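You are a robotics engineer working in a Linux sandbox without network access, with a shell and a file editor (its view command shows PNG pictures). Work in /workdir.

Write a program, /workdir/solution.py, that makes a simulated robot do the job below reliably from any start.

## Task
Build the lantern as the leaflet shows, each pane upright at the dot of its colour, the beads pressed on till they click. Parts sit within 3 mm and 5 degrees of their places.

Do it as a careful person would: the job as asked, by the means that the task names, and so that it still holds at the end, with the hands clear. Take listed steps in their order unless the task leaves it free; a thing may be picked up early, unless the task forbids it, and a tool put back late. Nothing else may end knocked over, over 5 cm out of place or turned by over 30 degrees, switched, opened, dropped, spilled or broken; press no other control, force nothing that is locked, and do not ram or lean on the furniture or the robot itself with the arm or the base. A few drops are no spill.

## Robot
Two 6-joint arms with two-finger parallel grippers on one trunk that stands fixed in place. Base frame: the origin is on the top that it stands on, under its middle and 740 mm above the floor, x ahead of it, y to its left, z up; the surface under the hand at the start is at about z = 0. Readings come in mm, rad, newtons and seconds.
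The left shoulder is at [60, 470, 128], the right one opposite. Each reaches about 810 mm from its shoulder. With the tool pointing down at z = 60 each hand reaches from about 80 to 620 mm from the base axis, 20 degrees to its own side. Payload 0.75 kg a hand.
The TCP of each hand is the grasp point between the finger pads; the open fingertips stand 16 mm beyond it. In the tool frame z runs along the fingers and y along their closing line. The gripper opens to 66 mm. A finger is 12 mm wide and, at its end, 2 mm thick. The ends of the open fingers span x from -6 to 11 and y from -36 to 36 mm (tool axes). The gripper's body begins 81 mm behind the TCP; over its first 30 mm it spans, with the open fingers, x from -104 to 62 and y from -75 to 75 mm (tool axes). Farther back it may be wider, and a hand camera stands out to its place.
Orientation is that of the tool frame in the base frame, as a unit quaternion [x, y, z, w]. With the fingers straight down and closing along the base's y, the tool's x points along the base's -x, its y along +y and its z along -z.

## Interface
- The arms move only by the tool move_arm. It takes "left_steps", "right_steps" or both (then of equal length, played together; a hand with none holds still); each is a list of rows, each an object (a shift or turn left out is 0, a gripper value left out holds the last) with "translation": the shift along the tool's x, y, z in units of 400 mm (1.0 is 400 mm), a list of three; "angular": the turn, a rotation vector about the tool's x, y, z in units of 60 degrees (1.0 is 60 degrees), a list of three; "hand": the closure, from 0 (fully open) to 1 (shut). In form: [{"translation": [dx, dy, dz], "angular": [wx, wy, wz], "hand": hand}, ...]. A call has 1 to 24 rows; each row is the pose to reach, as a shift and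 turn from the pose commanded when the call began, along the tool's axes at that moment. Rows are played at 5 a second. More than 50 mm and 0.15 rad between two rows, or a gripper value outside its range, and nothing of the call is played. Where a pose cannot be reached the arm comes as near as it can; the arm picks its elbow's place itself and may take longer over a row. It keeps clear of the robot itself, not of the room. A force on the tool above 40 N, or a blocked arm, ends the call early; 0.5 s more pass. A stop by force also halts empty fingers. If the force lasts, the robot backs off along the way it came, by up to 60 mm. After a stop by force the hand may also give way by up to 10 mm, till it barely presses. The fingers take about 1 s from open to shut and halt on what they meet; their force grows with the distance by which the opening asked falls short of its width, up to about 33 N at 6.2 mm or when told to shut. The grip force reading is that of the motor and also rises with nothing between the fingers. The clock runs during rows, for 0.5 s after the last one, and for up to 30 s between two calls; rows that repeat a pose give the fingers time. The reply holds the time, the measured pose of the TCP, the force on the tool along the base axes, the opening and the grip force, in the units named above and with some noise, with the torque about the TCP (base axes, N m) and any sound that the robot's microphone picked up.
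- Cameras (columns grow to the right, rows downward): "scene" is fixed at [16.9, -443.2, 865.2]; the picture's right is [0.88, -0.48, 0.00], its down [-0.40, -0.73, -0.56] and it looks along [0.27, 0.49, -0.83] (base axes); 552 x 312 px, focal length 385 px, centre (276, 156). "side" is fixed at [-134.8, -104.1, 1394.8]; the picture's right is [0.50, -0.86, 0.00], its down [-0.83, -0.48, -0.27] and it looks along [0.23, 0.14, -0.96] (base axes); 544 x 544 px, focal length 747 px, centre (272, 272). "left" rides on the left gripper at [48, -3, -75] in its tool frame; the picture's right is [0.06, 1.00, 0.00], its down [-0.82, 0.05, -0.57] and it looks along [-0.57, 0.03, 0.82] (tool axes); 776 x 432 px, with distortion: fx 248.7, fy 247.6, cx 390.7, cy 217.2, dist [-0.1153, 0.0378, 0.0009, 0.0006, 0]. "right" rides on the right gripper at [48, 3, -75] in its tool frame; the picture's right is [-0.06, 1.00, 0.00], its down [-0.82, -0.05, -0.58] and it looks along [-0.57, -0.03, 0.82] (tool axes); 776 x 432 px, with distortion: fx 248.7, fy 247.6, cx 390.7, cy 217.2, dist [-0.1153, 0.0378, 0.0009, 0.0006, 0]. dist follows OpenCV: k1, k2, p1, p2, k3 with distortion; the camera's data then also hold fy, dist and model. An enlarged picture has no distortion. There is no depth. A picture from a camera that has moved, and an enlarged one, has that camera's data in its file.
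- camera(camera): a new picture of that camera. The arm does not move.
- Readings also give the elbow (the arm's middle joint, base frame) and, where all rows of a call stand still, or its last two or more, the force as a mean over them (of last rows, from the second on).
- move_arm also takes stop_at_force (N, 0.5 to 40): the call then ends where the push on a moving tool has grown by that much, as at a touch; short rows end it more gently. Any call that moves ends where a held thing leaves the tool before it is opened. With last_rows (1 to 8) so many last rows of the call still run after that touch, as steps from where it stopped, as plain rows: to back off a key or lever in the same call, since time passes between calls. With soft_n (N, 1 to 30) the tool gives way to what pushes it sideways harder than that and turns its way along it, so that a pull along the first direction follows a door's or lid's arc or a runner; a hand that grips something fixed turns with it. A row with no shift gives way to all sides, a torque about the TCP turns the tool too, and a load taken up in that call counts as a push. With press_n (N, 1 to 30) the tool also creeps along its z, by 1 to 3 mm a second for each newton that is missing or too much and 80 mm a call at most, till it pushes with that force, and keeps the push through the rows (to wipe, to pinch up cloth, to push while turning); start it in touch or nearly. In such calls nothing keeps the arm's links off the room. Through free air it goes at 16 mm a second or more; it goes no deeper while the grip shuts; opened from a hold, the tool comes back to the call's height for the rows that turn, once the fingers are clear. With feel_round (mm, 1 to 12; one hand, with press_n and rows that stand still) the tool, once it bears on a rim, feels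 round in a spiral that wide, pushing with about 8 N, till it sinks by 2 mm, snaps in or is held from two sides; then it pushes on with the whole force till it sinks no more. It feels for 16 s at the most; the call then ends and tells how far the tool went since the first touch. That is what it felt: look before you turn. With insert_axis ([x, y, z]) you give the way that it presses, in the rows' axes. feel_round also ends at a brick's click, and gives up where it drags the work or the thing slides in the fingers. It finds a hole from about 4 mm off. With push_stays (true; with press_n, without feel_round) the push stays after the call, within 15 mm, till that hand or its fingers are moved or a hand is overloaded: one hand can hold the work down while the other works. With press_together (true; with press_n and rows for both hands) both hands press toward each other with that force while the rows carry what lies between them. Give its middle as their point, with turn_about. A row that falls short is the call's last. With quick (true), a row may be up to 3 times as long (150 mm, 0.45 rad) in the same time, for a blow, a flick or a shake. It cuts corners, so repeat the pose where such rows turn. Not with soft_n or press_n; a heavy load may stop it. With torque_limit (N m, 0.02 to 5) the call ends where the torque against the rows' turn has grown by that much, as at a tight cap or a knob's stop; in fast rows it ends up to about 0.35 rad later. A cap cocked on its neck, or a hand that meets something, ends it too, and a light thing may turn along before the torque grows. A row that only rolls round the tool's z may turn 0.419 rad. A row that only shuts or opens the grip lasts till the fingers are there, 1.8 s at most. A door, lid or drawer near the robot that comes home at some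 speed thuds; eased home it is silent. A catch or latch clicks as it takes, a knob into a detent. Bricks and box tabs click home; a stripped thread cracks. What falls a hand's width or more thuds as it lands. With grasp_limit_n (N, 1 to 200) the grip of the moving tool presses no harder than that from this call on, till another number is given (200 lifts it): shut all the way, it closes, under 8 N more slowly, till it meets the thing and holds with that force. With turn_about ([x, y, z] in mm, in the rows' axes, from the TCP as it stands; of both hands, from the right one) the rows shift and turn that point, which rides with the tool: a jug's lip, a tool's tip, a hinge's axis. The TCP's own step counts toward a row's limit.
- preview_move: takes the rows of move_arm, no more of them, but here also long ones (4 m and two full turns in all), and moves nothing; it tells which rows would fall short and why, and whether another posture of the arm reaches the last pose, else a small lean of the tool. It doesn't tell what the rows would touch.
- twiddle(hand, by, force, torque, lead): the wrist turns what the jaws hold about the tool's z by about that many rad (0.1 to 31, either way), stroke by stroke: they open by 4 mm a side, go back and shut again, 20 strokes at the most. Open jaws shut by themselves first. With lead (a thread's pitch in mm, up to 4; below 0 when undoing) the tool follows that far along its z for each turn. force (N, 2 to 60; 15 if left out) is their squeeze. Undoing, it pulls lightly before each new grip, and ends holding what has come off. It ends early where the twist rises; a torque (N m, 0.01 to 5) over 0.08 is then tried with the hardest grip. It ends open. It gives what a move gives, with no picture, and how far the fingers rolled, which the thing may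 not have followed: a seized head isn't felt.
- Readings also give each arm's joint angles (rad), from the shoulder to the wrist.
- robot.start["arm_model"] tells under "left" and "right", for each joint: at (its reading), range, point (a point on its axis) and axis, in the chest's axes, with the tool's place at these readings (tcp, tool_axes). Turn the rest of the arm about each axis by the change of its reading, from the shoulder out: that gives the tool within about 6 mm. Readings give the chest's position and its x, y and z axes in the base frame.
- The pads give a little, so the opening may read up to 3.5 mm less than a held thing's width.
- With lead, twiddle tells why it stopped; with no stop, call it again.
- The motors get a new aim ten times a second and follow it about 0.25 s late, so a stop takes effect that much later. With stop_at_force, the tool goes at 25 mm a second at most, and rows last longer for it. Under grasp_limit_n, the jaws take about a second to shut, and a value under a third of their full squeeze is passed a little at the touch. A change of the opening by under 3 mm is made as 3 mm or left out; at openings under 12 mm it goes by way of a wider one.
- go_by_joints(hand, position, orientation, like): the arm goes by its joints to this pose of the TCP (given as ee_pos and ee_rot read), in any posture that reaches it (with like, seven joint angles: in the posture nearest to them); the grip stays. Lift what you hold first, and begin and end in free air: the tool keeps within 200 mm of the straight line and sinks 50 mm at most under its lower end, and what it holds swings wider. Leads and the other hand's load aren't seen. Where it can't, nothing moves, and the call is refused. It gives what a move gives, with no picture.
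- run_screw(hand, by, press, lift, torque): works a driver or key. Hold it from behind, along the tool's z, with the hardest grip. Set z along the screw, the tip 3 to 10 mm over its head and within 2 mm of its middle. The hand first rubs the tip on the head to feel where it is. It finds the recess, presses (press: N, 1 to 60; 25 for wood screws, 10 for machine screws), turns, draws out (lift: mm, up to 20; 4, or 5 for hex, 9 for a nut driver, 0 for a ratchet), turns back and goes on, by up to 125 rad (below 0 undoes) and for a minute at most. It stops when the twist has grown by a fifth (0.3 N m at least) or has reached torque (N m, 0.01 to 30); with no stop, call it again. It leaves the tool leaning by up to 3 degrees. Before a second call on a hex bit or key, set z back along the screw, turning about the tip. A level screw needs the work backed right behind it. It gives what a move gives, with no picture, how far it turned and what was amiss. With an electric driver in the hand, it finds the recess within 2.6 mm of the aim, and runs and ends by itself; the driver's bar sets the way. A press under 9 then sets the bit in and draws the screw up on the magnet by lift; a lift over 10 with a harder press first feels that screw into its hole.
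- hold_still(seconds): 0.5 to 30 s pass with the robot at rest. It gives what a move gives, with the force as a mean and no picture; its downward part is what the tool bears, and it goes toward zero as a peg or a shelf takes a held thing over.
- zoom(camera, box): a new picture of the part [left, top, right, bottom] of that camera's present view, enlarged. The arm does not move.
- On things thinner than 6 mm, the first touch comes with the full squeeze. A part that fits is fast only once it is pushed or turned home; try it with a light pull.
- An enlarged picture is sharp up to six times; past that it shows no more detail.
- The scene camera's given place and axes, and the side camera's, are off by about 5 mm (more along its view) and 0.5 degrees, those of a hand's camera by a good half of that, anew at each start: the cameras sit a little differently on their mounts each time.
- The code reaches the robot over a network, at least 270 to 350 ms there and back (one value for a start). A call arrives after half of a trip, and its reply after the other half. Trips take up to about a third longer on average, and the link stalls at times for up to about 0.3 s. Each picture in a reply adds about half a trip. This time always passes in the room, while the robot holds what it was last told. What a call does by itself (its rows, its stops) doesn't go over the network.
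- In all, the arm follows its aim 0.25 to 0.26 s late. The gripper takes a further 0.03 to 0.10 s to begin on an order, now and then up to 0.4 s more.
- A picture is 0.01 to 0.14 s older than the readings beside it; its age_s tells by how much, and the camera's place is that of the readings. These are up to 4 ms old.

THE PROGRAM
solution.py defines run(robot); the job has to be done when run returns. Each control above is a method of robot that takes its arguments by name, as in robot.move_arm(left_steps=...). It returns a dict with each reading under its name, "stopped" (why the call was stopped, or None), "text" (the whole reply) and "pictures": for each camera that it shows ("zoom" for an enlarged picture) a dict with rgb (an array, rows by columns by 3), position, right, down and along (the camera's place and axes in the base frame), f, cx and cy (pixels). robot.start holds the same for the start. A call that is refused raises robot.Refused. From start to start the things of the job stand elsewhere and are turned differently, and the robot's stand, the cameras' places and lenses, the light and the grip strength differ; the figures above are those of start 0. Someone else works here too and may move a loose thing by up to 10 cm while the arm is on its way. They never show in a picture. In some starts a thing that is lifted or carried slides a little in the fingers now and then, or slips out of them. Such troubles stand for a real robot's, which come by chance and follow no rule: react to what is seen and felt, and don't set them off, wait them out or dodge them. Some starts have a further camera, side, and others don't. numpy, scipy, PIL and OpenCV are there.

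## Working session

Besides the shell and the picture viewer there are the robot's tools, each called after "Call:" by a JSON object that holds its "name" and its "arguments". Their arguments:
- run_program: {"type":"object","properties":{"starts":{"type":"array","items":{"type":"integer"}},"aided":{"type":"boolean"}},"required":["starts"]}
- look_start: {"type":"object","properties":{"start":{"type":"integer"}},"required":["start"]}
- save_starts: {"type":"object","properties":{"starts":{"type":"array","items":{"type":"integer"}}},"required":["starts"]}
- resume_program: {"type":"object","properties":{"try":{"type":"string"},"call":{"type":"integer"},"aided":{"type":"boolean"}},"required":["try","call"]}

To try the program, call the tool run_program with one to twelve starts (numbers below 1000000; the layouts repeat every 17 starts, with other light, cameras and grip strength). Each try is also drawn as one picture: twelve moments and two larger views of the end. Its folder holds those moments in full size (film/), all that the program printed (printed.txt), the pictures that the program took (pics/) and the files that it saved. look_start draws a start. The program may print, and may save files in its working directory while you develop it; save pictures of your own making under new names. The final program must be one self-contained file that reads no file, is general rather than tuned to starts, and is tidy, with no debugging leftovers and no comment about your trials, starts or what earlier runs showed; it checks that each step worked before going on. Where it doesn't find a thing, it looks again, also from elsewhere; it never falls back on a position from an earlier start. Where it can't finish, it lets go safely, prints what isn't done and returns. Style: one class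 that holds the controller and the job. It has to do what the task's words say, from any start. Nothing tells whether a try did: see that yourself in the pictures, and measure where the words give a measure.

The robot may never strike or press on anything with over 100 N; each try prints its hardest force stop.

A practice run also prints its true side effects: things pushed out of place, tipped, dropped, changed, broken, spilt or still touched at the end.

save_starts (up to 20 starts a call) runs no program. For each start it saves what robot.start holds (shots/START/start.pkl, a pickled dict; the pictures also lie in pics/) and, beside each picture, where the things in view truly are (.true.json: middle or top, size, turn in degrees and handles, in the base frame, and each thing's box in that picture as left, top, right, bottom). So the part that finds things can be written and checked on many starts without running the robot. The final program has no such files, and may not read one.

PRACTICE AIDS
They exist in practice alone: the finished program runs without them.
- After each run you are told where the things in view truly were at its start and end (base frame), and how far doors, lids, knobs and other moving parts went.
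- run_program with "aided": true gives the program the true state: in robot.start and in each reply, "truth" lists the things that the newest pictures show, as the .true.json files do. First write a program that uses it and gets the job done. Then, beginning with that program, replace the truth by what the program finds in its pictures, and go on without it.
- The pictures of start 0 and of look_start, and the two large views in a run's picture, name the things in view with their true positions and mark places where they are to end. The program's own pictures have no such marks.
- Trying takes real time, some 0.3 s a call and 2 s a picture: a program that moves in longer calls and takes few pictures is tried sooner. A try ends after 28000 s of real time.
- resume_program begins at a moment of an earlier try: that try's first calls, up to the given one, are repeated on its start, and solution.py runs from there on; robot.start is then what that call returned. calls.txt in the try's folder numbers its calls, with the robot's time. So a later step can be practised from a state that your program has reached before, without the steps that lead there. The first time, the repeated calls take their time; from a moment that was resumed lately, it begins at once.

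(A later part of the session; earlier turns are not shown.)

```bash
cd /workdir && cat src/a_head.py src/b_shapes.py
```

```text
"""Builds the lantern of the leaflet with two arms.

Lengths are in mm and angles in rad. Poses are 4 x 4 matrices in a frame that lies on the table
and nearly matches the robot's base frame. A thing's own frame is at the middle of its foot.
"""
import collections
import contextlib
import functools
import itertools
import re
from types import SimpleNamespace

import cv2
import numpy as np
from scipy.ndimage import gaussian_filter1d
from scipy.optimize import least_squares
from scipy.sparse.csgraph import dijkstra
from scipy.spatial import cKDTree
from scipy.spatial.transform import Rotation

HANDS = ("left", "right")
OTHER = {"left": "right", "right": "left"}
X, Y, Z = 0, 1, 2
DEG = np.pi / 180
QUARTER = np.pi / 2
CORNERS = ((1, 1), (-1, 1), (-1, -1), (1, -1))


# ---------------------------------------------------------------- poses

def shift(x=0.0, y=0.0, z=0.0):
    """The pose (or poses, for arrays) of a plain shift."""
    by = np.stack(np.broadcast_arrays(x, y, z), axis=-1)
    pose = np.tile(np.eye(4), by.shape[:-1] + (1, 1))
    pose[..., :3, 3] = by
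    return pose


def turn(axis, angle):
    """The pose (or poses, for an array) of a turn about X, Y or Z."""
    pose = np.tile(np.eye(4), np.shape(angle) + (1, 1))
    i, j = (axis + 1) % 3, (axis + 2) % 3
    pose[..., i, i] = pose[..., j, j] = np.cos(angle)
    pose[..., j, i] = np.sin(angle)
    pose[..., i, j] = -np.sin(angle)
    return pose


def frame(axes, origin):
    """The pose with these three axes, made square, at this origin."""
    pose = shift(*origin)
    pose[:3, :3] = Rotation.from_matrix(np.transpose(axes)).as_matrix()
    return pose


def twist(six):
    """The pose of a shift and a rotation vector."""
    pose = shift(*six[:3])
    pose[:3, :3] = Rotation.from_rotvec(six[3:]).as_matrix()
    return pose


def untwist(pose):
    return np.r_[pose[:3, 3], Rotation.from_matrix(pose[:3, :3]).as_rotvec()]


def inv(pose):
    return np.linalg.inv(pose)


def apply(pose, points):
    """Points carried by a pose, or by each of several poses."""
    moved = np.atleast_2d(points) @ np.swapaxes(pose[..., :3, :3], -1, -2) + pose[..., None, :3, 3]
    return moved[..., 0, :] if np.ndim(points) == 1 else moved


def unit(vectors):
    return vectors / (np.linalg.norm(vectors, axis=-1, keepdims=True) + 1e-12)


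def wrap(angle):
    return (angle + np.pi) % (2 * np.pi) - np.pi


# ---------------------------------------------------------------- arms
# An arm's six angles: bearing, rise of the upper arm, bend of the elbow, roll of the forearm,
# pitch of the wrist and roll of the tool. The elbow is kept up and the wrist pitched down.

def arm_frames(arm, angles):
    """The frames of the upper arm, the forearm and the tool."""
    a = np.moveaxis(np.asarray(angles, float), -1, 0)
    upper = arm.root @ turn(Z, a[0]) @ turn(Y, -a[1])
    fore = upper @ shift(arm.links[0]) @ turn(Y, -a[2])
    wrist = fore @ shift(arm.links[1]) @ turn(X, a[3]) @ turn(Y, a[4]) @ turn(X, a[5])
    return upper, fore, wrist @ shift(arm.links[2]) @ turn(Y, QUARTER)


def tool_pose(arm, angles):
    return arm_frames(arm, angles)[2]


def arm_angles(arm, poses):
    """The angles that give these tool poses; NaN where they are too far away."""
    first, second, third = arm.links
    wrist = inv(arm.root) @ poses @ turn(Y, -QUARTER) @ shift(-third)
    x, y, z = np.moveaxis(wrist[..., :3, 3], -1, 0)
    with np.errstate(invalid="ignore"):
        bend = -np.arccos((x * x + y * y + z * z - first ** 2 - second ** 2) / (2 * first * second))
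    bearing = np.arctan2(y, x)
    rise = np.arctan2(z, np.hypot(x, y)) - np.arctan2(second * np.sin(bend), first + second * np.cos(bend))
    rest = turn(Y, rise + bend) @ turn(Z, -bearing) @ wrist
    return np.stack([bearing, rise, bend, np.arctan2(rest[..., 1, 0], -rest[..., 2, 0]),
                     np.arccos(np.clip(rest[..., 0, 0], -1, 1)),
                     np.arctan2(rest[..., 0, 1], rest[..., 0, 2])], axis=-1)


def nominal_arm(start, hand):
    """Shoulder, link lengths and ranges from the robot's own model."""
    model = start["arm_model"][hand]
    chest = frame(start["chest axes"], start["chest position"])
    joints = [0, 1, 3, 4, 5, 6]
    shoulder, elbow, wrist, tcp = apply(chest, np.array([model["point"][i] for i in (1, 3, 5)] + [model["tcp"]]))
    arm = SimpleNamespace(root=shift(*shoulder),
                          links=np.linalg.norm([elbow - shoulder, wrist - elbow, tcp - wrist], axis=1))
    angles = arm_angles(arm, chest @ frame(model["tool_axes"], model["tcp"]))
    back = inv(tool_pose(arm, angles))
    axes = np.array([untwist(tool_pose(arm, angles + 0.1 * step) @ back)[3:] for step in np.eye(6)])
    signs = np.sign(np.sum(axes * (np.array(model["axis"])[joints] @ chest[:3, :3].T), axis=1))
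    spans = np.array(model["range"])[joints] - np.array(model["at"])[joints, None]
    arm.low, arm.high = np.sort(angles[:, None] + signs[:, None] * spans, axis=1).T
    return arm
from a_head import *
#<<<

# ---------------------------------------------------------------- shapes

PITCH = 42.0        # from the base's middle to a row of rods
DECK = 20.0         # top of the base plate
POST_TOP = 110.0
ROOF_TOP = 116.0
ROD_TIP = 124.0
DOT_OUT = 52.5      # from the base's middle to a dot
SLOTS = (-75.0, -25.0, 25.0, 75.0)
PANE_COLOURS = ("green", "blue", "red", "yellow")

# Hue and its play in degrees, then the ranges of saturation and of brightness (the table's is 1).
COLOURS = {
    "white": (45, 32, 0.045, 0.24, 0.95, 99.0),
    "paper": (45, 45, 0.025, 0.15, 0.85, 99.0),
    "cream": (44, 12, 0.10, 0.29, 0.45, 99.0),
    "ivory": (45, 25, 0.05, 0.29, 0.45, 99.0),
    "wood": (33, 6, 0.30, 0.68, 0.36, 99.0),
    "brown": (22, 9, 0.22, 0.66, 0.12, 1.00),
    "orange": (19, 9, 0.56, 9.0, 0.45, 99.0),
    "amber": (19, 10, 0.50, 9.0, 0.15, 99.0),
    "teal": (172, 16, 0.35, 9.0, 0.20, 99.0),
    "green": (118, 38, 0.20, 9.0, 0.20, 99.0),
    "blue": (222, 28, 0.22, 9.0, 0.20, 99.0),
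    "red": (3, 17, 0.40, 9.0, 0.35, 99.0),
    "yellow": (42, 9, 0.56, 9.0, 0.40, 99.0),
    "robot": (0, 360, 1e-6, 0.32, 0.001, 0.32),
    "table": (0, 360, 1e-6, 0.14, 0.30, 2.20),
}


def circle(radius, z, at=(0, 0), count=32):
    angles = np.arange(count) * 2 * np.pi / count
    return np.c_[at[0] + radius * np.cos(angles), at[1] + radius * np.sin(angles), np.full(count, z)]


def oblong(half_x, half_y, z, at=(0, 0), corner=0.0):
    if not corner:
        return np.array([(at[0] + i * half_x, at[1] + j * half_y, z) for i, j in CORNERS], float)
    arcs = circle(corner, z, at, 12)[np.arange(4)[:, None] * 3 + np.arange(4) - 12]
    return np.vstack(arcs + oblong(half_x - corner, half_y - corner, 0)[:, None])


def box(half_x, half_y, bottom, top, at=(0, 0)):
    return np.array([(at[0] - half_x, at[1] - half_y, bottom), (at[0] + half_x, at[1] + half_y, top)], float)


def edges(start, end, face, other_face, outward, sharp):
    """Rows of: both ends, the normals of both faces, the way out of the colour, and whether the
    edge shows even where it is no outline."""
    parts = np.broadcast_arrays(start, end, face, other_face, outward)
    return np.c_[np.concatenate(parts, axis=-1).reshape(-1, 15), np.full(parts[0].size // 3, sharp)]


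def loft(rings, sharp_rings=(), sharp_sides=False, place=np.eye(4)):
    """The edges of a convex body through rings that are stacked along z."""
    rings = apply(place, np.array(rings))
    ahead = np.roll(rings, -1, axis=1)
    sides = unit(np.cross(ahead[1:] - rings[:-1], rings[1:] - ahead[:-1]))
    cap = np.broadcast_to(place[:3, 2], sides[:1].shape)
    faces = np.concatenate([-cap, sides, cap])
    behind = np.roll(sides, 1, axis=1)
    return np.vstack([edges(rings[:-1], rings[1:], sides, behind, sides + behind, sharp_sides)]
                     + [edges(rings[i], ahead[i], faces[i], faces[i + 1], faces[i] + faces[i + 1], i in sharp_rings)
                        for i in range(len(rings))])


def mark(ring, face=(0, 0, 1), filled=False):
    """A closed line on a face; filled, it is the outline of a patch of colour."""
    ahead = np.roll(ring, -1, axis=0)
    return edges(ring, ahead, face, face, unit(np.cross(ahead - ring, face)) * filled, True)


def slab(half_x, half_y, height, bevel):
    """A plate with rounded edges."""
    angles = np.linspace(0, QUARTER, 4)
    rims = [(bevel * (1 - np.cos(a)), bevel * (1 - np.sin(a))) for a in angles[::-1]]
    rims += [(bevel * (1 - np.cos(a)), height - bevel * (1 - np.sin(a))) for a in angles]
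    return loft([oblong(half_x - inset, half_y - inset, z, corner=bevel - inset + 0.1) for inset, z in rims])


def skin(boxes, spacing):
    """Points over the surfaces of boxes."""
    points = []
    for low, high in boxes:
        counts = np.ceil((high - low) / spacing).astype(int) + 1
        grid = np.array(list(itertools.product(*map(np.linspace, low, high, counts))))
        points.append(grid[np.any((grid == low) | (grid == high), axis=1)])
    return np.vstack(points)


def shape(lines, boxes, signs=(), symmetry=4, spacing=8.0):
    """lines: pairs of a colour and its edges. signs: what shows the thing from afar, as a weight,
    a colour and the points where that colour is (or, with a weight below 0, is not)."""
    return SimpleNamespace(edges=np.vstack([part for _, part in lines]),
                           colours=np.concatenate([[colour] * len(part) for colour, part in lines]),
                           boxes=np.array(boxes), cloud=skin(boxes, spacing), signs=signs, symmetry=symmetry)


@functools.cache
def base_shape():
    lines, boxes = [("white", slab(62, 62, DECK, 3.0))], [box(62, 62, 0, DECK), box(22, 22, DECK, DECK + 4.6)]
    for at in np.array(CORNERS) * PITCH:
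        lines += [("wood", loft([oblong(4, 4, DECK, at), oblong(4, 4, 112, at), oblong(2.7, 2.7, 116, at)], (0,), True)),
                  ("wood", loft([circle(r, z, at, 16) for r, z in ((2.7, 116), (3, 121), (3, 123), (2, ROD_TIP))]))]
        boxes.append(box(4, 4, DECK, ROD_TIP, at))
    dots = circle(DOT_OUT, DECK, count=4)
    lines += [("dot", mark(circle(6, DECK, at, 24), filled=True)) for at in dots]
    signs = [(1.0, "white", oblong(56, 56, DECK, corner=12)), (-1.0, "white", oblong(80, 80, 10, corner=20)),
             (1.0, "dot", dots), (-1.0, "dot", circle(32, DECK, count=8)),
             (1.0, "wood", np.vstack([oblong(PITCH, PITCH, z) for z in (45, 100)]))]
    return shape(lines, boxes, signs)


@functools.cache
def post_shape():
    lines = [loft([oblong(12, 12, 0), oblong(12, 12, 90)], (0, 1), True)]
    for z, face in ((0, -1), (90, 1)):
        lines.append(mark(oblong(4.3, 4.3, z), (0, 0, face)))
        lines += [mark(apply(side, oblong(2.5, 2, z, (9.5, 0))), (0, 0, face))[:3] for side in turn(Z, np.arange(4) * QUARTER)]
    for side in turn(Z, np.arange(4) * QUARTER):
        lines.append(mark(apply(side, np.array([(12, 2, 0), (12, 2, 90), (12, -2, 90), (12, -2, 0)])), side[:3, 0])[::2])
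    signs = [(1.0, "brown", np.vstack([circle(5, z, count=4) for z in (10, 45, 80)])),
             (-0.7, "brown", np.vstack([circle(32, z, count=8) for z in (10, 80)])), (0.3, "table", circle(36, 0, count=8))]
    return shape([("brown", np.vstack(lines))], [box(12, 12, 0, 90)], signs)


@functools.cache
def fallen_post_shape():
    """What shows a post that lies on its side, along x."""
    signs = [(1.0, "brown", np.array([(x, y, 16) for x in (-36, -12, 12, 36) for y in (-4, 4)])),
             (-0.7, "brown", oblong(62, 30, 12, corner=25)), (0.3, "table", oblong(66, 36, 0, corner=25))]
    return SimpleNamespace(signs=signs, symmetry=2, boxes=np.array([box(45, 12, 0, 24)]))


@functools.cache
def roof_shape():
    holes = [mark(oblong(4.4, 4.4, 6, at)[::-1], filled=True) for at in np.array(CORNERS) * PITCH]
    lines = [("teal", np.vstack([loft([oblong(59, 59, 0), oblong(59, 59, 6)], (0, 1), True)] + holes)),
             ("white", loft([oblong(17, 17, 30), oblong(1, 1, 42)], (0,), True))]
    signs = [(1.0, "teal", oblong(52, 52, 6, corner=10)), (-1.0, "teal", oblong(74, 74, 6, corner=20))]
    return shape(lines, [box(59, 59, 0, 6), box(17, 17, 6, 33), box(8, 8, 33, 42)], signs)


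@functools.cache
def light_shape():
    lines = [("ivory", loft([circle(19, 0), circle(19, 15), circle(18, 16)])),
             ("wood", loft([circle(r, z, count=16) for r, z in ((3, 16), (4.8, 23), (0.6, 36))]))]
    signs = [(1.0, "cream", circle(12, 13, count=8)), (-1.0, "cream", circle(34, 8, count=12)),
             (0.3, "wood", circle(1, 25, count=1)), (0.5, "table", circle(36, 0, count=8))]
    return shape(lines, [box(19, 19, 0, 16), box(4.8, 4.8, 16, 36)], signs, symmetry=24)


@functools.cache
def bead_shape():
    lines = [("amber", loft([circle(r, z) for r, z in ((7, 0.3), (8.7, 3.3), (8.7, 14), (7.1, 17.6))], (3,)))]
    signs = [(1.0, "orange", circle(3, 9, count=4)), (-1.0, "orange", circle(20, 9, count=12)),
             (0.4, "table", circle(22, 0, count=8))]
    return shape(lines, [box(9, 9, 0, 18)], signs, symmetry=24, spacing=6.0)


@functools.cache
def pane_shape(colour):
    faces = [oblong(34.5, 44.5, z, corner=3.0) for z in (-1.5, 1.5)]
    lines = [(colour, loft(faces, (0, 1), place=shift(z=44.5) @ turn(X, QUARTER)))]
    return shape(lines, [box(34.5, 1.5, 0, 89)], symmetry=2, spacing=6.0)


@functools.cache
def block_shape():
    between = np.array([(x, y, 18) for x in (-86, -50, 0, 50, 86) for y in (-30, 0, 30)])
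    tops = np.array([(x, y, 80) for x in SLOTS for y in (-24, 24)])
    signs = [(1.0, "wood", between), (-1.0, "wood", oblong(110, 58, 10, corner=20)), (1.0, "dot", tops)]
    return shape([("wood", slab(92, 40, 22, 2.0))], [box(92, 40, 0, 22)], signs, symmetry=2)


@functools.cache
def leaflet_shape():
    """A sheet that leans back on its stand, with its frame at the middle of its lower edge."""
    lean = np.array([0, 140, 262]) / 297
    sheet = lambda across, up: np.array([(x, 0, 0) + s * lean for x in across for s in up])
    rim = sheet((210, -210), (0, 297))[[0, 1, 3, 2]]
    signs = [(1.0, "paper", sheet((-195, -100, 0, 100, 195), (12, 150, 285))),
             (-1.0, "paper", np.vstack([sheet((-235, 235), (12, 150, 285)), sheet((-150, 0, 150), (-25, 322))])),
             (0.3, "table", sheet((-180, -90, 0, 90, 180), (0,)) - (0, 30, 0))]
    steps = [box(210, 97 - 14 * i, 0, 53 * (i + 1), (0, 97 + 14 * i)) for i in range(5)]
    form = shape([("paper", mark(rim, np.cross((1, 0, 0), lean), filled=True))], steps, signs, symmetry=1, spacing=500)
    form.cloud = np.vstack([sheet(np.linspace(-210, 210, 22), np.linspace(0, 297, 16)), skin(steps[-1:], 40)])
    return form


SHAPES = {"base": base_shape, "post": post_shape, "roof": roof_shape, "light": light_shape, "bead": bead_shape,
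          "block": block_shape, "leaflet": leaflet_shape}
```

```bash
cd /workdir && cat src/c_vision.py src/d_calib.py src/e_body.py
```

```text
from b_shapes import *
#<<<

# ---------------------------------------------------------------- pictures

def camera_pose(picture):
    return frame([picture["right"], picture["down"], picture["along"]], picture["position"])


def make_view(picture, balance=1, camera=None):
    """A picture with its camera's pose and the colour that the table has in it."""
    return SimpleNamespace(rgb=picture["rgb"], balance=np.float32(balance), focal=picture["f"], pose=camera_pose(picture),
                           centre=np.array([picture["cx"], picture["cy"]]), camera=camera, maps={}, tools={}, robot=[])


def table_grey(picture):
    """The colour of the bare table, which is most of what lies between the arms."""
    view = make_view(picture)
    pixels = project(view, np.array(list(itertools.product(range(0, 450, 10), range(-450, 450, 10), [0]))))
    colours = sample(view.rgb, pixels[None, inside(view, pixels)])[0]
    top, low = colours.max(axis=1), colours.min(axis=1)
    return np.median(colours[(top > 60) & (top - low < 0.25 * top)], axis=0)


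def colour_map(view, colour, level=0):
    """How much each pixel looks like this colour, from 0 to 255, in a picture halved level times."""
    if (colour, level) in view.maps:
        return view.maps[colour, level]
    if level:
        likeness = cv2.pyrDown(colour_map(view, colour, level - 1))
    elif colour == "dot":
        likeness = np.max([colour_map(view, name) for name in PANE_COLOURS], axis=0)
    else:
        middle, play = COLOURS[colour][:2]
        pale, vivid, dark, bright = np.log(np.float32(COLOURS[colour][2:]))
        hue, *others = cv2.split(cv2.cvtColor(cv2.GaussianBlur(view.rgb / view.balance, (0, 0), 0.8), cv2.COLOR_RGB2HSV))
        saturation, value = np.log(others[0] + 0.003), np.log(others[1] + 0.003)
        margins = [(play - np.abs(np.abs(np.abs(hue - middle) - 180) - 180)) / 6,
                   np.minimum(saturation - pale, vivid - saturation) / 0.35,
                   np.minimum(value - dark, bright - value) / 0.45]
        likeness = (255 * np.clip(0.5 + np.minimum.reduce(margins), 0, 1)).astype(np.uint8)
    view.maps[colour, level] = likeness
    return likeness


def project(view, points):
    local = apply(inv(view.pose), points)
    return view.centre + view.focal * local[..., :2] / np.maximum(local[..., 2:], 1.0)


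def inside(view, pixels, rim=4):
    return np.all((pixels > rim) & (pixels < np.array(view.rgb.shape[1::-1]) - rim), axis=-1)


def sample(image, pixels):
    """An image's values at a two-dimensional array of pixel places."""
    places = (pixels - 0.5).astype(np.float32)
    return np.float32(cv2.remap(image, places, None, cv2.INTER_LINEAR, borderMode=cv2.BORDER_REPLICATE))


def hidden(points, eye, pose, boxes, own=False):
    """Which points these boxes hide from the eye. A box doesn't hide its own skin."""
    back = inv(pose)
    start = apply(back, points)[:, None]
    way = apply(back, eye) - start + 1e-9
    cuts = (boxes[:, 0] + 0.3 - start) / way, (boxes[:, 1] - 0.3 - start) / way
    hit = np.maximum(np.minimum(*cuts).max(axis=2), 0) < np.minimum(np.maximum(*cuts).min(axis=2), 1)
    if own:
        hit &= ~np.all((start > boxes[:, 0] - 0.3) & (start < boxes[:, 1] + 0.3), axis=2)
    return hit.any(axis=1)


def pose_of(thing, tools=None):
    """Where a thing is. It stands on the table, rides on another thing or is in a hand."""
    if thing.parent is None:
        return thing.local
    return (tools[thing.parent] if thing.parent in HANDS else pose_of(thing.parent, tools)) @ thing.local


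def outline(view, thing, scene, most=300):
    """Points along those edges of a thing that the view should show."""
    pose, eye, rows = pose_of(thing, view.tools), view.pose[:3, 3], thing.shape.edges
    sight = apply(inv(pose), eye) - rows[:, :3]
    front, other = np.sum(sight * rows[:, 6:9], axis=1) > 0, np.sum(sight * rows[:, 9:12], axis=1) > 0
    index = np.flatnonzero(np.where(rows[:, 15] > 0, front | other, front ^ other))
    ends = project(view, apply(pose, rows[index, :6].reshape(-1, 2, 3)))
    lengths = np.minimum(np.linalg.norm(ends[:, 1] - ends[:, 0], axis=1), 1200) / 3 + 1e-9
    places = np.interp(np.arange(0.5, lengths.sum()), np.r_[0, np.cumsum(lengths)], np.arange(len(index) + 1))
    index, part = index[places.astype(int)], places[:, None] % 1
    points = apply(pose, rows[index, :3] * (1 - part) + rows[index, 3:6] * part)
    keep = np.flatnonzero(inside(view, project(view, points)))
    keep = keep[::len(keep) // (2 * most) + 1]
    keep = keep[~hidden(points[keep], eye, pose, thing.shape.boxes, own=True)]
    for solid in view.robot + [(pose_of(t, view.tools), t.shape.boxes) for t in scene if t is not thing]:
        keep = keep[~hidden(points[keep], eye, *solid)]
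    keep = keep[::len(keep) // most + 1]
    index, points = index[keep], points[keep]
    pixels = project(view, points)
    along = unit(project(view, points + 0.1 * unit(rows[index, 3:6] - rows[index, :3]) @ pose[:3, :3].T) - pixels)
    normals = along[:, ::-1] * (-1, 1)
    outward = np.sum(normals * (project(view, points + 0.1 * rows[index, 12:15] @ pose[:3, :3].T) - pixels), axis=1)
    painted = np.all(rows[index, 6:9] == rows[index, 9:12], axis=1)
    return SimpleNamespace(view=view, thing=thing, points=points, pixels=pixels,
                           normals=normals * np.where(outward < 0, -1, 1)[:, None], colours=thing.shape.colours[index],
                           outer=((front ^ other)[index] | painted) & np.any(rows[index, 12:15] != 0, axis=1))


def colour_step(line, moves, level, reach):
    """How much of their colour lies inside and outside the points of an outline, for each of
    several ways to move them. The picture is halved level times."""
    pixels = (line.pixels + moves - 0.5) / 2 ** level + 0.5
    sides = np.zeros((2,) + moves.shape[:2])
    for colour in np.unique(line.colours):
        image, rows = colour_map(line.view, colour, level), line.colours == colour
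        sides[:, :, rows] = [sample(image, pixels[:, rows] + side * reach * line.normals[rows]) for side in (-1, 1)]
    return sides / 255


def edge_candidates(line, reach, count=3):
    """The offsets in pixels of the clearest edges across each point, and how well each would do."""
    steps = np.arange(-reach - 3, reach + 3.1, 0.5)
    across = line.pixels[:, None] + steps[:, None] * line.normals[:, None]
    along = line.normals[:, None, ::-1] * (-1, 1)
    profile = np.mean([sample(line.view.rgb, across + side * along) for side in (-1.5, 0, 1.5)], axis=0)
    profile /= line.view.balance
    slope = np.linalg.norm(gaussian_filter1d(profile, 1.4, axis=1, order=1), axis=2)
    slope /= profile.mean(axis=2) + 0.3
    middle = slope[:, 1:-1]
    peaks = middle * ((middle > slope[:, :-2]) & (middle >= slope[:, 2:]) & (np.abs(steps[1:-1]) <= reach))
    best = np.argsort(-peaks, axis=1)[:, :count]
    before, peak, after = (np.take_along_axis(slope, best + i, axis=1) for i in range(3))
    offsets = steps[best + 1] + 0.25 * np.clip((before - after) / np.minimum(before - 2 * peak + after, -1e-9), -1, 1)
    within = colour_step(line, offsets.T[..., None] * line.normals, 0, 2.5)[0].T
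    return offsets, np.clip(np.take_along_axis(peaks, best, axis=1) / 0.025 - 0.2, 0, 1) * (0.25 + 0.75 * within)


# ---------------------------------------------------------------- fitting

WRIST = 200.0       # from the TCP back to the point that the hand turns about


def loose(subject, play, moved=np.eye(4)):
    """An unknown: a thing, a view or a hand whose pose may be off by a play, and which may have been
    moved already. A play is six standard deviations, of shifts and turns in the carrier's axes."""
    return SimpleNamespace(subject=subject, play=play, moved=untwist(moved) / np.maximum(play, 1e-9))


def is_view(subject):
    return hasattr(subject, "rgb")


def rides_on(thing, carrier):
    return thing is carrier or (thing.parent not in (None,) + HANDS and rides_on(thing.parent, carrier))


def pivot(subject, view):
    """The frame in which a play is meant."""
    if is_view(subject):
        return subject.pose
    if subject in HANDS:
        return view.tools[subject] @ shift(z=-WRIST)
    carrier = pose_of(subject, view.tools) @ inv(subject.local)
    return carrier if subject.parent in HANDS else carrier @ shift(*subject.local[:3, 3])


def nudge(unknown, step, views):
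    """Moves an unknown by a step in units of its play."""
    subject = unknown.subject
    unknown.moved = unknown.moved + step
    for view in views if subject in HANDS else views[:1]:
        about = pivot(subject, view)
        move = about @ twist(step * unknown.play) @ inv(about)
        if is_view(subject):
            subject.pose = move @ subject.pose
        elif subject in HANDS:
            view.tools[subject] = move @ view.tools[subject]
            view.pose = move @ view.pose if view.camera == subject else view.pose
        else:
            pose = pose_of(subject, view.tools)
            subject.local = subject.local @ inv(pose) @ move @ pose


def sense(subject, line):
    """Whether an outline moves with something (1), against it (-1) or not at all."""
    if subject in HANDS:
        return (line.thing.parent == subject) - (line.view.camera == subject)
    return -1 if subject is line.view else int(rides_on(line.thing, subject))


def pixel_slopes(line, unknowns):
    """How the pixels of an outline move with each unknown, per unit of its play."""
    slopes = np.zeros((len(line.points), 2, len(unknowns), 6))
    for i, unknown in enumerate(unknowns):
        if sense(unknown.subject, line):
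            about = pivot(unknown.subject, line.view)
            axes = about[:3, :3].T[:, None] * sense(unknown.subject, line)
            turned = np.cross(axes, line.points - about[:3, 3])
            moves = np.concatenate([np.broadcast_to(axes, turned.shape), turned]) * unknown.play[:, None, None]
            slopes[:, :, i] = np.moveaxis(project(line.view, line.points + 1e-3 * moves) - line.pixels, 0, -1) * 1e3
    return slopes.reshape(len(line.points), 2, 6 * len(unknowns))


def outlines(views, carriers, scene, most):
    """The outlines of some things and of what rides on them."""
    things = [t for t in scene if any(rides_on(t, carrier) for carrier in carriers)]
    lines = [outline(view, thing, scene, most) for view in views for thing in things]
    return [line for line in lines if line.outer.sum() > 3]


def seek(views, unknown, scene, width=1.0, things=None):
    """Moves one unknown, within its play times width, to where its outlines, or those of these
    things, best part the colours. Returns how well they then do, from 0 to 1."""
    lines = [line for line in outlines(views, things or [unknown.subject], scene, 120) if sense(unknown.subject, line)]
    if not lines:
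        return 0.0
    slopes = [pixel_slopes(line, [unknown]) * width for line in lines]
    across = np.vstack([np.einsum("np,npk->nk", line.normals, s) for line, s in zip(lines, slopes)])
    spread, ways = np.linalg.eigh(across.T @ across / len(across))
    spread = np.sqrt(np.maximum(spread, 1e-9))
    rng = np.random.default_rng(0)
    tries = np.vstack([np.zeros(6), rng.normal(0, 1.3, (900, 6))])
    top = int(np.clip(np.log2(spread[-1] / 3), 1, 4))
    for level in [top] + list(range(top, 0, -1)) + [1]:
        gain = sum(np.subtract(*colour_step(line, np.moveaxis(s @ tries.T, -1, 0), level, 1.2)) @ line.outer
                   for line, s in zip(lines, slopes)) / sum(line.outer.sum() for line in lines)
        order = np.argsort(0.003 * np.sum(tries ** 2, axis=1) - gain)
        best = tries[order[:12]]
        jitter = rng.normal(size=(300, 6)) * np.minimum(0.5, 0.6 * 2 ** level / spread) * rng.uniform(0.2, 1, (300, 1))
        tries = np.vstack([best, best[np.arange(300) % 12] + jitter @ ways.T])
    nudge(unknown, best[0] * width, views)
    return float(gain[order[0]])


def refine(views, unknowns, scene, things=None, firm=1.0, reaches=(6, 3, 2)):
    """Fits the unknowns to the edges in the views, holding them by firm times their play to where
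    they began. Returns, for each thing, the share of its outline that was found and the number of
    points looked at."""
    shares = collections.defaultdict(lambda: (0.0, 0))
    for reach in reaches:
        lines = outlines(views, things or [unknown.subject for unknown in unknowns], scene, 300)
        if not lines:
            return shares
        slopes = np.vstack([np.einsum("np,npk->nk", line.normals, pixel_slopes(line, unknowns)) for line in lines])
        offsets, merits = map(np.vstack, zip(*(edge_candidates(line, reach) for line in lines)))
        moved = np.concatenate([unknown.moved for unknown in unknowns])
        step, rows = np.zeros_like(moved), np.arange(len(slopes))
        for scale in np.geomspace(reach, max(0.6, reach / 4), 6):
            weights = merits * np.exp(-0.5 * ((offsets - (slopes @ step)[:, None]) / scale) ** 2)
            choice = weights.argmax(axis=1)
            weighted = slopes.T * weights[rows, choice] * (firm / max(1.0, scale)) ** 2
            step = np.linalg.solve(weighted @ slopes + np.eye(len(step)), weighted @ offsets[rows, choice] - moved)
        for unknown, six in zip(unknowns, step.reshape(-1, 6)):
            nudge(unknown, six, views)
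    found = (merits * (np.abs(offsets - (slopes @ step)[:, None]) < 1.2)).max(axis=1) > 0.35
    owners = np.concatenate([np.where(line.outer, id(line.thing), 0) for line in lines])
    shares.update({owner: (found[owners == owner].mean(), np.sum(owners == owner)) for owner in set(owners)})
    return shares


def fit(views, unknown, scene, widths, things=None):
    """Seeks one unknown at these widths in turn and then refines it. Returns how well it parts the
    colours, and what refine returns."""
    gains = [seek(views, unknown, scene, width, things) for width in widths]
    return gains[-1], refine(views, [loose(unknown.subject, unknown.play * widths[-1])], scene, things)


# ---------------------------------------------------------------- finding things on the table

CELL = 4.0
GRID_FROM, GRID_SIZE = np.array([-260.0, -760.0]), (270, 380)


def evidence(views, colour, z, known):
    """A map of the plane at height z: how much the views agree on this colour there."""
    if (colour, z) not in known:
        total = weight = 0
        for view in views:
            rays = inv(view.pose)[:3] @ [[CELL, 0, GRID_FROM[0]], [0, CELL, GRID_FROM[1]], [0, 0, z], [0, 0, 1]]
            lens = np.array([[view.focal, 0, view.centre[0] - 0.5], [0, view.focal, view.centre[1] - 0.5], [0, 0, 1]])
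            ahead = rays[2, 0] * np.arange(GRID_SIZE[0]) + rays[2, 1] * np.arange(GRID_SIZE[1])[:, None] + rays[2, 2] > 50
            found, free = (cv2.warpPerspective(image, lens @ rays, GRID_SIZE, flags=cv2.INTER_LINEAR | cv2.WARP_INVERSE_MAP) / 255
                           for image in (colour_map(view, colour), 255 - colour_map(view, "robot")))
            total, weight = total + found * ahead, weight + np.maximum(found, free) * ahead
        known[colour, z] = (total / (weight + 0.2 + 0.08 * len(views))).astype(np.float32)
    return known[colour, z]


def likely_places(views, form, known, scene):
    """Poses for a shape on the table, the likeliest first, that leave room for what is in the
    scene by the time that each is asked for."""
    turns = turn(Z, np.arange(0, 360 / form.symmetry, 15 if form.symmetry > 1 else 10) * DEG)
    scores = np.zeros((len(turns),) + GRID_SIZE[::-1], np.float32)
    for score, turned in zip(scores, turns):
        for weight, colour, points in form.signs:
            for x, y, z in apply(turned, points):
                moved = np.array([[1, 0, -x / CELL], [0, 1, -y / CELL]])
                score += weight / len(points) * cv2.warpAffine(evidence(views, colour, round(z), known), moved, GRID_SIZE)
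    best, radius = scores.max(axis=0), np.abs(form.boxes[0, :, :2]).min()
    while True:
        for thing in scene:
            if thing.parent is None:
                foot = cv2.convexHull(np.int32((apply(thing.local, thing.shape.cloud)[:, :2] - GRID_FROM) / CELL + 0.5))
                cv2.fillConvexPoly(best, foot, -9)
                cv2.polylines(best, [foot], True, -9, int(1.2 * radius / CELL) + 1)
        row, column = np.unravel_index(best.argmax(), best.shape)
        cv2.circle(best, (int(column), int(row)), int(max(20, 0.8 * np.abs(form.boxes[0, :, :2]).max()) / CELL), -9, -1)
        yield shift(*GRID_FROM + CELL * np.array([column, row])) @ turns[scores[:, row, column].argmax()]
from c_vision import *
#<<<

# ---------------------------------------------------------------- calibration
# An arm's errors: six angle offsets, a twist of its foot and a twist of its camera's mount.

ERROR_PLAY = np.array([0.02, 0.015, 0.015, 0.05, 0.05, 0.05] + [5.0] * 3 + [0.012] * 3 + [4.0] * 3 + [0.006] * 3)


def corrected_arm(nominal, errors):
    return SimpleNamespace(root=nominal.root @ twist(errors[6:12]), links=nominal.links, offsets=errors[:6], usual=errors[:6],
                           low=nominal.low + errors[:6], high=nominal.high + errors[:6],
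                           camera=nominal.camera @ twist(errors[12:]))


def solve_errors(nominal, sightings, base_pose):
    """The errors of both arms and the base's pose that best explain how the base was seen. A
    sighting is a hand, its angles as read and the base's pose in its camera. Also returns by how
    many mm each sighting is missed."""
    marks = np.vstack([oblong(60, 60, DECK), oblong(PITCH, PITCH, ROD_TIP)])
    hands = np.array([hand for hand, _, _ in sightings])
    angles = np.array([read for _, read, _ in sightings])
    seen = apply(np.array([pose for _, _, pose in sightings]), marks)

    def unpack(x):
        errors = {hand: six * ERROR_PLAY for hand, six in zip(HANDS, x[3:].reshape(2, -1))}
        return errors, base_pose @ shift(*x[:2] * 50) @ turn(Z, x[2] * 0.3)

    def misses(x):
        errors, base = unpack(x)
        expected = np.zeros_like(seen)
        for hand in HANDS:
            arm, rows = corrected_arm(nominal[hand], errors[hand]), hands == hand
            expected[rows] = apply(inv(tool_pose(arm, angles[rows] + arm.offsets) @ arm.camera) @ base, marks)
        return (expected - seen) * (1, 1, 0.4)

    x = np.zeros(3 + 2 * len(ERROR_PLAY))
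    for loss, scale in (("linear", 1.0), ("cauchy", 3.0)):
        x = least_squares(lambda v: np.r_[misses(v).ravel() / 0.25, v], x, loss=loss, f_scale=scale, max_nfev=25).x
    return *unpack(x), np.sqrt(np.mean(np.sum(misses(x) ** 2, axis=2), axis=1))
from d_calib import *
#<<<

# ---------------------------------------------------------------- the robot's own body

OPEN = 66.0
FINGER_CUTS = (16, 7, 0, -7, -14, -21, -28, -36, -46, -79)    # along the tool's z, between a finger's pieces
GRIPPER = np.array([box(22, 75, -100, -79), box(28, 28, -135, -100), box(38, 42, -215, -135),
                    box(38, 24, -145, -88, (-66, 0)), box(21, 9, -92, -66, (43, 0))])
UPPER_ARM = np.array([[(70, -45, -20), (330, 45, 75)]], float)
FOREARM = np.array([[(-25, -40, -28), (325, 40, 28)]], float)
MAST = np.array([box(50, 50, 0, 50), box(32, 32, 50, 105), box(130, 130, 640, 760, (-130, 0))]
                + [box(28, 18, z, z + 60, (22 - 0.32 * z, 0)) for z in range(100, 640, 60)])
FOOT = np.array([box(95, 95, 0, 20), box(66, 66, 20, 85), box(60, 55, 0, 70, (-140, 0))])
FRICTION = np.array([4.5, 10, 6.5, 2.5, 2.5, 4]) / 1000  # what the joints trail behind their aim
STIFFNESS = np.array([290, 290, 290, 95, 95, 95.0])     # N m for a rad
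LEVERS = np.array([550, 550, 420, 200, 220, 110.0])     # mm that the hand may move for a rad of each joint


def finger_boxes(gap):
    """The fingers, which grow wider and thicker from their tips back."""
    boxes = []
    for front, back in itertools.pairwise(FINGER_CUTS):
        behind = 16 - (front + back) / 2
        wide, thick = np.clip(4.7 + 0.31 * behind, 6.5, 25), min(2 + 0.35 * behind, 22)
        boxes += [box(wide, thick / 2, back, front, (0, side * (gap + thick) / 2)) for side in (-1, 1)]
    return np.array(boxes)


def gripper_boxes(gap):
    return np.vstack([finger_boxes(gap), GRIPPER])


@functools.cache
def link_points(gap):
    """Points over the upper arm, the forearm and the gripper, each in its own frame."""
    return skin(UPPER_ARM, 35), skin(FOREARM, 30), np.vstack([skin(finger_boxes(gap), 12), skin(GRIPPER, 16)])


def arm_solids(arm, angles, gap):
    """The links of an arm as pairs of a pose and boxes."""
    return list(zip(arm_frames(arm, angles), (UPPER_ARM, FOREARM, gripper_boxes(gap))))


def box_distance(points, boxes):
    """How far the nearest of some points is from some boxes, for each row of points."""
    points = points[..., None, :]
    beyond = np.maximum(np.maximum(boxes[:, 0] - points, points - boxes[:, 1]), 0)
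    return np.linalg.norm(beyond, axis=-1).min(axis=(-1, -2))


def comfort(arm, angles):
    """How far, in rad, postures are from the joints' ends, a stretched elbow, a straight wrist and
    a wrist above the shoulder. It is below 0 for those that are out of reach or bring the gripper
    near its own arm or foot."""
    _, rise, bend, roll, pitch, _ = np.moveaxis(angles, -1, 0)
    spare = np.min([np.minimum(angles - arm.low, arm.high - angles).min(axis=-1),
                    -0.25 - bend, pitch - 0.2, 2.0 - np.abs(roll), 1.5 - rise - bend / 2], axis=0)
    spare = np.nan_to_num(spare, nan=-1.0)
    fine = spare > 0
    upper, fore, tool = arm_frames(arm, angles[fine])
    corners = skin(np.vstack([GRIPPER[[0, 3]], [box(6, 36, 15, 16)]]), 999)
    apart = np.minimum(box_distance(apply(inv(upper) @ tool, corners), UPPER_ARM) - 20,
                       box_distance(apply(inv(fore) @ tool, corners), FOREARM))
    from_foot = box_distance(apply(inv(tool), np.array([(*arm.root[:2, 3], 20)])), gripper_boxes(OPEN))
    spare[fine] = np.minimum(spare[fine], np.minimum(apart - 15, from_foot - 130) / 100)
    return spare


def span(angles, others):
    """About how far the hand moves between postures."""
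    return np.linalg.norm((angles - others) * LEVERS, axis=-1)


def between(start, end, step, lever=200):
    """The poses of a straight move, without the first one, in steps of under so many mm. A turn
    counts by what it moves the end of a lever."""
    move = untwist(inv(start) @ end)
    count = int(max(np.linalg.norm(move[:3]), lever * np.linalg.norm(move[3:])) / step) + 1
    return start @ np.array([twist(move * part) for part in np.linspace(0, 1, count + 1)[1:]])


def sag(angles):
    """What the joints hang below their aim."""
    return (np.array([0, 11, 11, 0, 0, 0]) + np.array([0, 15, -3, 0, 0, 0]) * np.cos(angles[1])) / 1000


def push_lead(arm, angles, point):
    """How far the joints must be aimed ahead to push straight down with 1 N at a point of the tool."""
    heights = apply(tool_pose(arm, angles + 1e-3 * np.eye(7, 6)), point)[:, 2]
    return (heights[6] - heights[:6]) / STIFFNESS


# ---------------------------------------------------------------- grips

# For each hold: where along the thing the pads go and how far down the fingertips may reach, the
# number of ways round, the most that the tool leans, the width held and the opening to take it.
GRIPS = {
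    "light": SimpleNamespace(places=[(0, 6.5)], ways=24, lean=70, width=38, opening=54),
    "flame": SimpleNamespace(places=[(0, 18)], ways=24, lean=80, width=9, opening=26),
    "post": SimpleNamespace(places=[(0, 66), (-4, 66)], ways=4, lean=70, width=24, opening=48),
    "pane": SimpleNamespace(places=[(0, 67), (-16, 67), (16, 67), (-21, 42), (21, 42)], ways=2, lean=80, width=3, opening=24),
    "roof": SimpleNamespace(places=[(0, 11)], ways=4, lean=60, width=34, opening=60),
    "bead": SimpleNamespace(places=[(0, 4)], ways=24, lean=60, width=18, opening=36),
}
PAD = 8.0       # the middle of the pads, beyond the TCP


@functools.cache
def grip_poses(hold):
    """Tool poses in a thing's frame that close level across it, and a cost for each."""
    grip = GRIPS[hold]
    x, z, tilt = np.array([(x, z, lean * DEG) for x, z in grip.places for lean in range(-grip.lean, grip.lean + 1, 10)]).T
    poses = shift(x, 0, z + 8 * np.cos(tilt) + 6.5 * np.abs(np.sin(tilt))) @ turn(Y, np.pi - tilt) @ shift(z=-PAD)
    return poses, (tilt / (40 * DEG)) ** 2 + np.abs(x) / 30


def ways_round(kind):
    return turn(Z, np.arange(GRIPS[kind].ways) * 2 * np.pi / GRIPS[kind].ways)


def pane_takings():
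    """The grips on a pane, both ways round."""
    return (ways_round("pane")[:, None] @ grip_poses("pane")[0]).reshape(-1, 4, 4)


def passing_costs(grips):
    """What it costs to pass a pane from each of these grips to each taking. It is infinite where
    the grippers would come too close, or would have to face each other."""
    body, moves = link_points(GRIPS["pane"].opening)[2], inv(grips)[:, None] @ pane_takings()
    tree, costs = cKDTree(body), np.full(moves.shape[:2], np.inf)
    for pair in zip(*np.nonzero(np.abs(moves[..., 2, 2]) < 0.55)):
        apart = tree.query(apply(moves[pair], body), distance_upper_bound=40)[0]
        if apart.min() > 12 and apart[body[:, 2] < -40].min() > 35:
            costs[pair] = 6 + 20 / apart.min()
    return costs


@functools.cache
def usual_passing_costs():
    return passing_costs(grip_poses("pane")[0])
```

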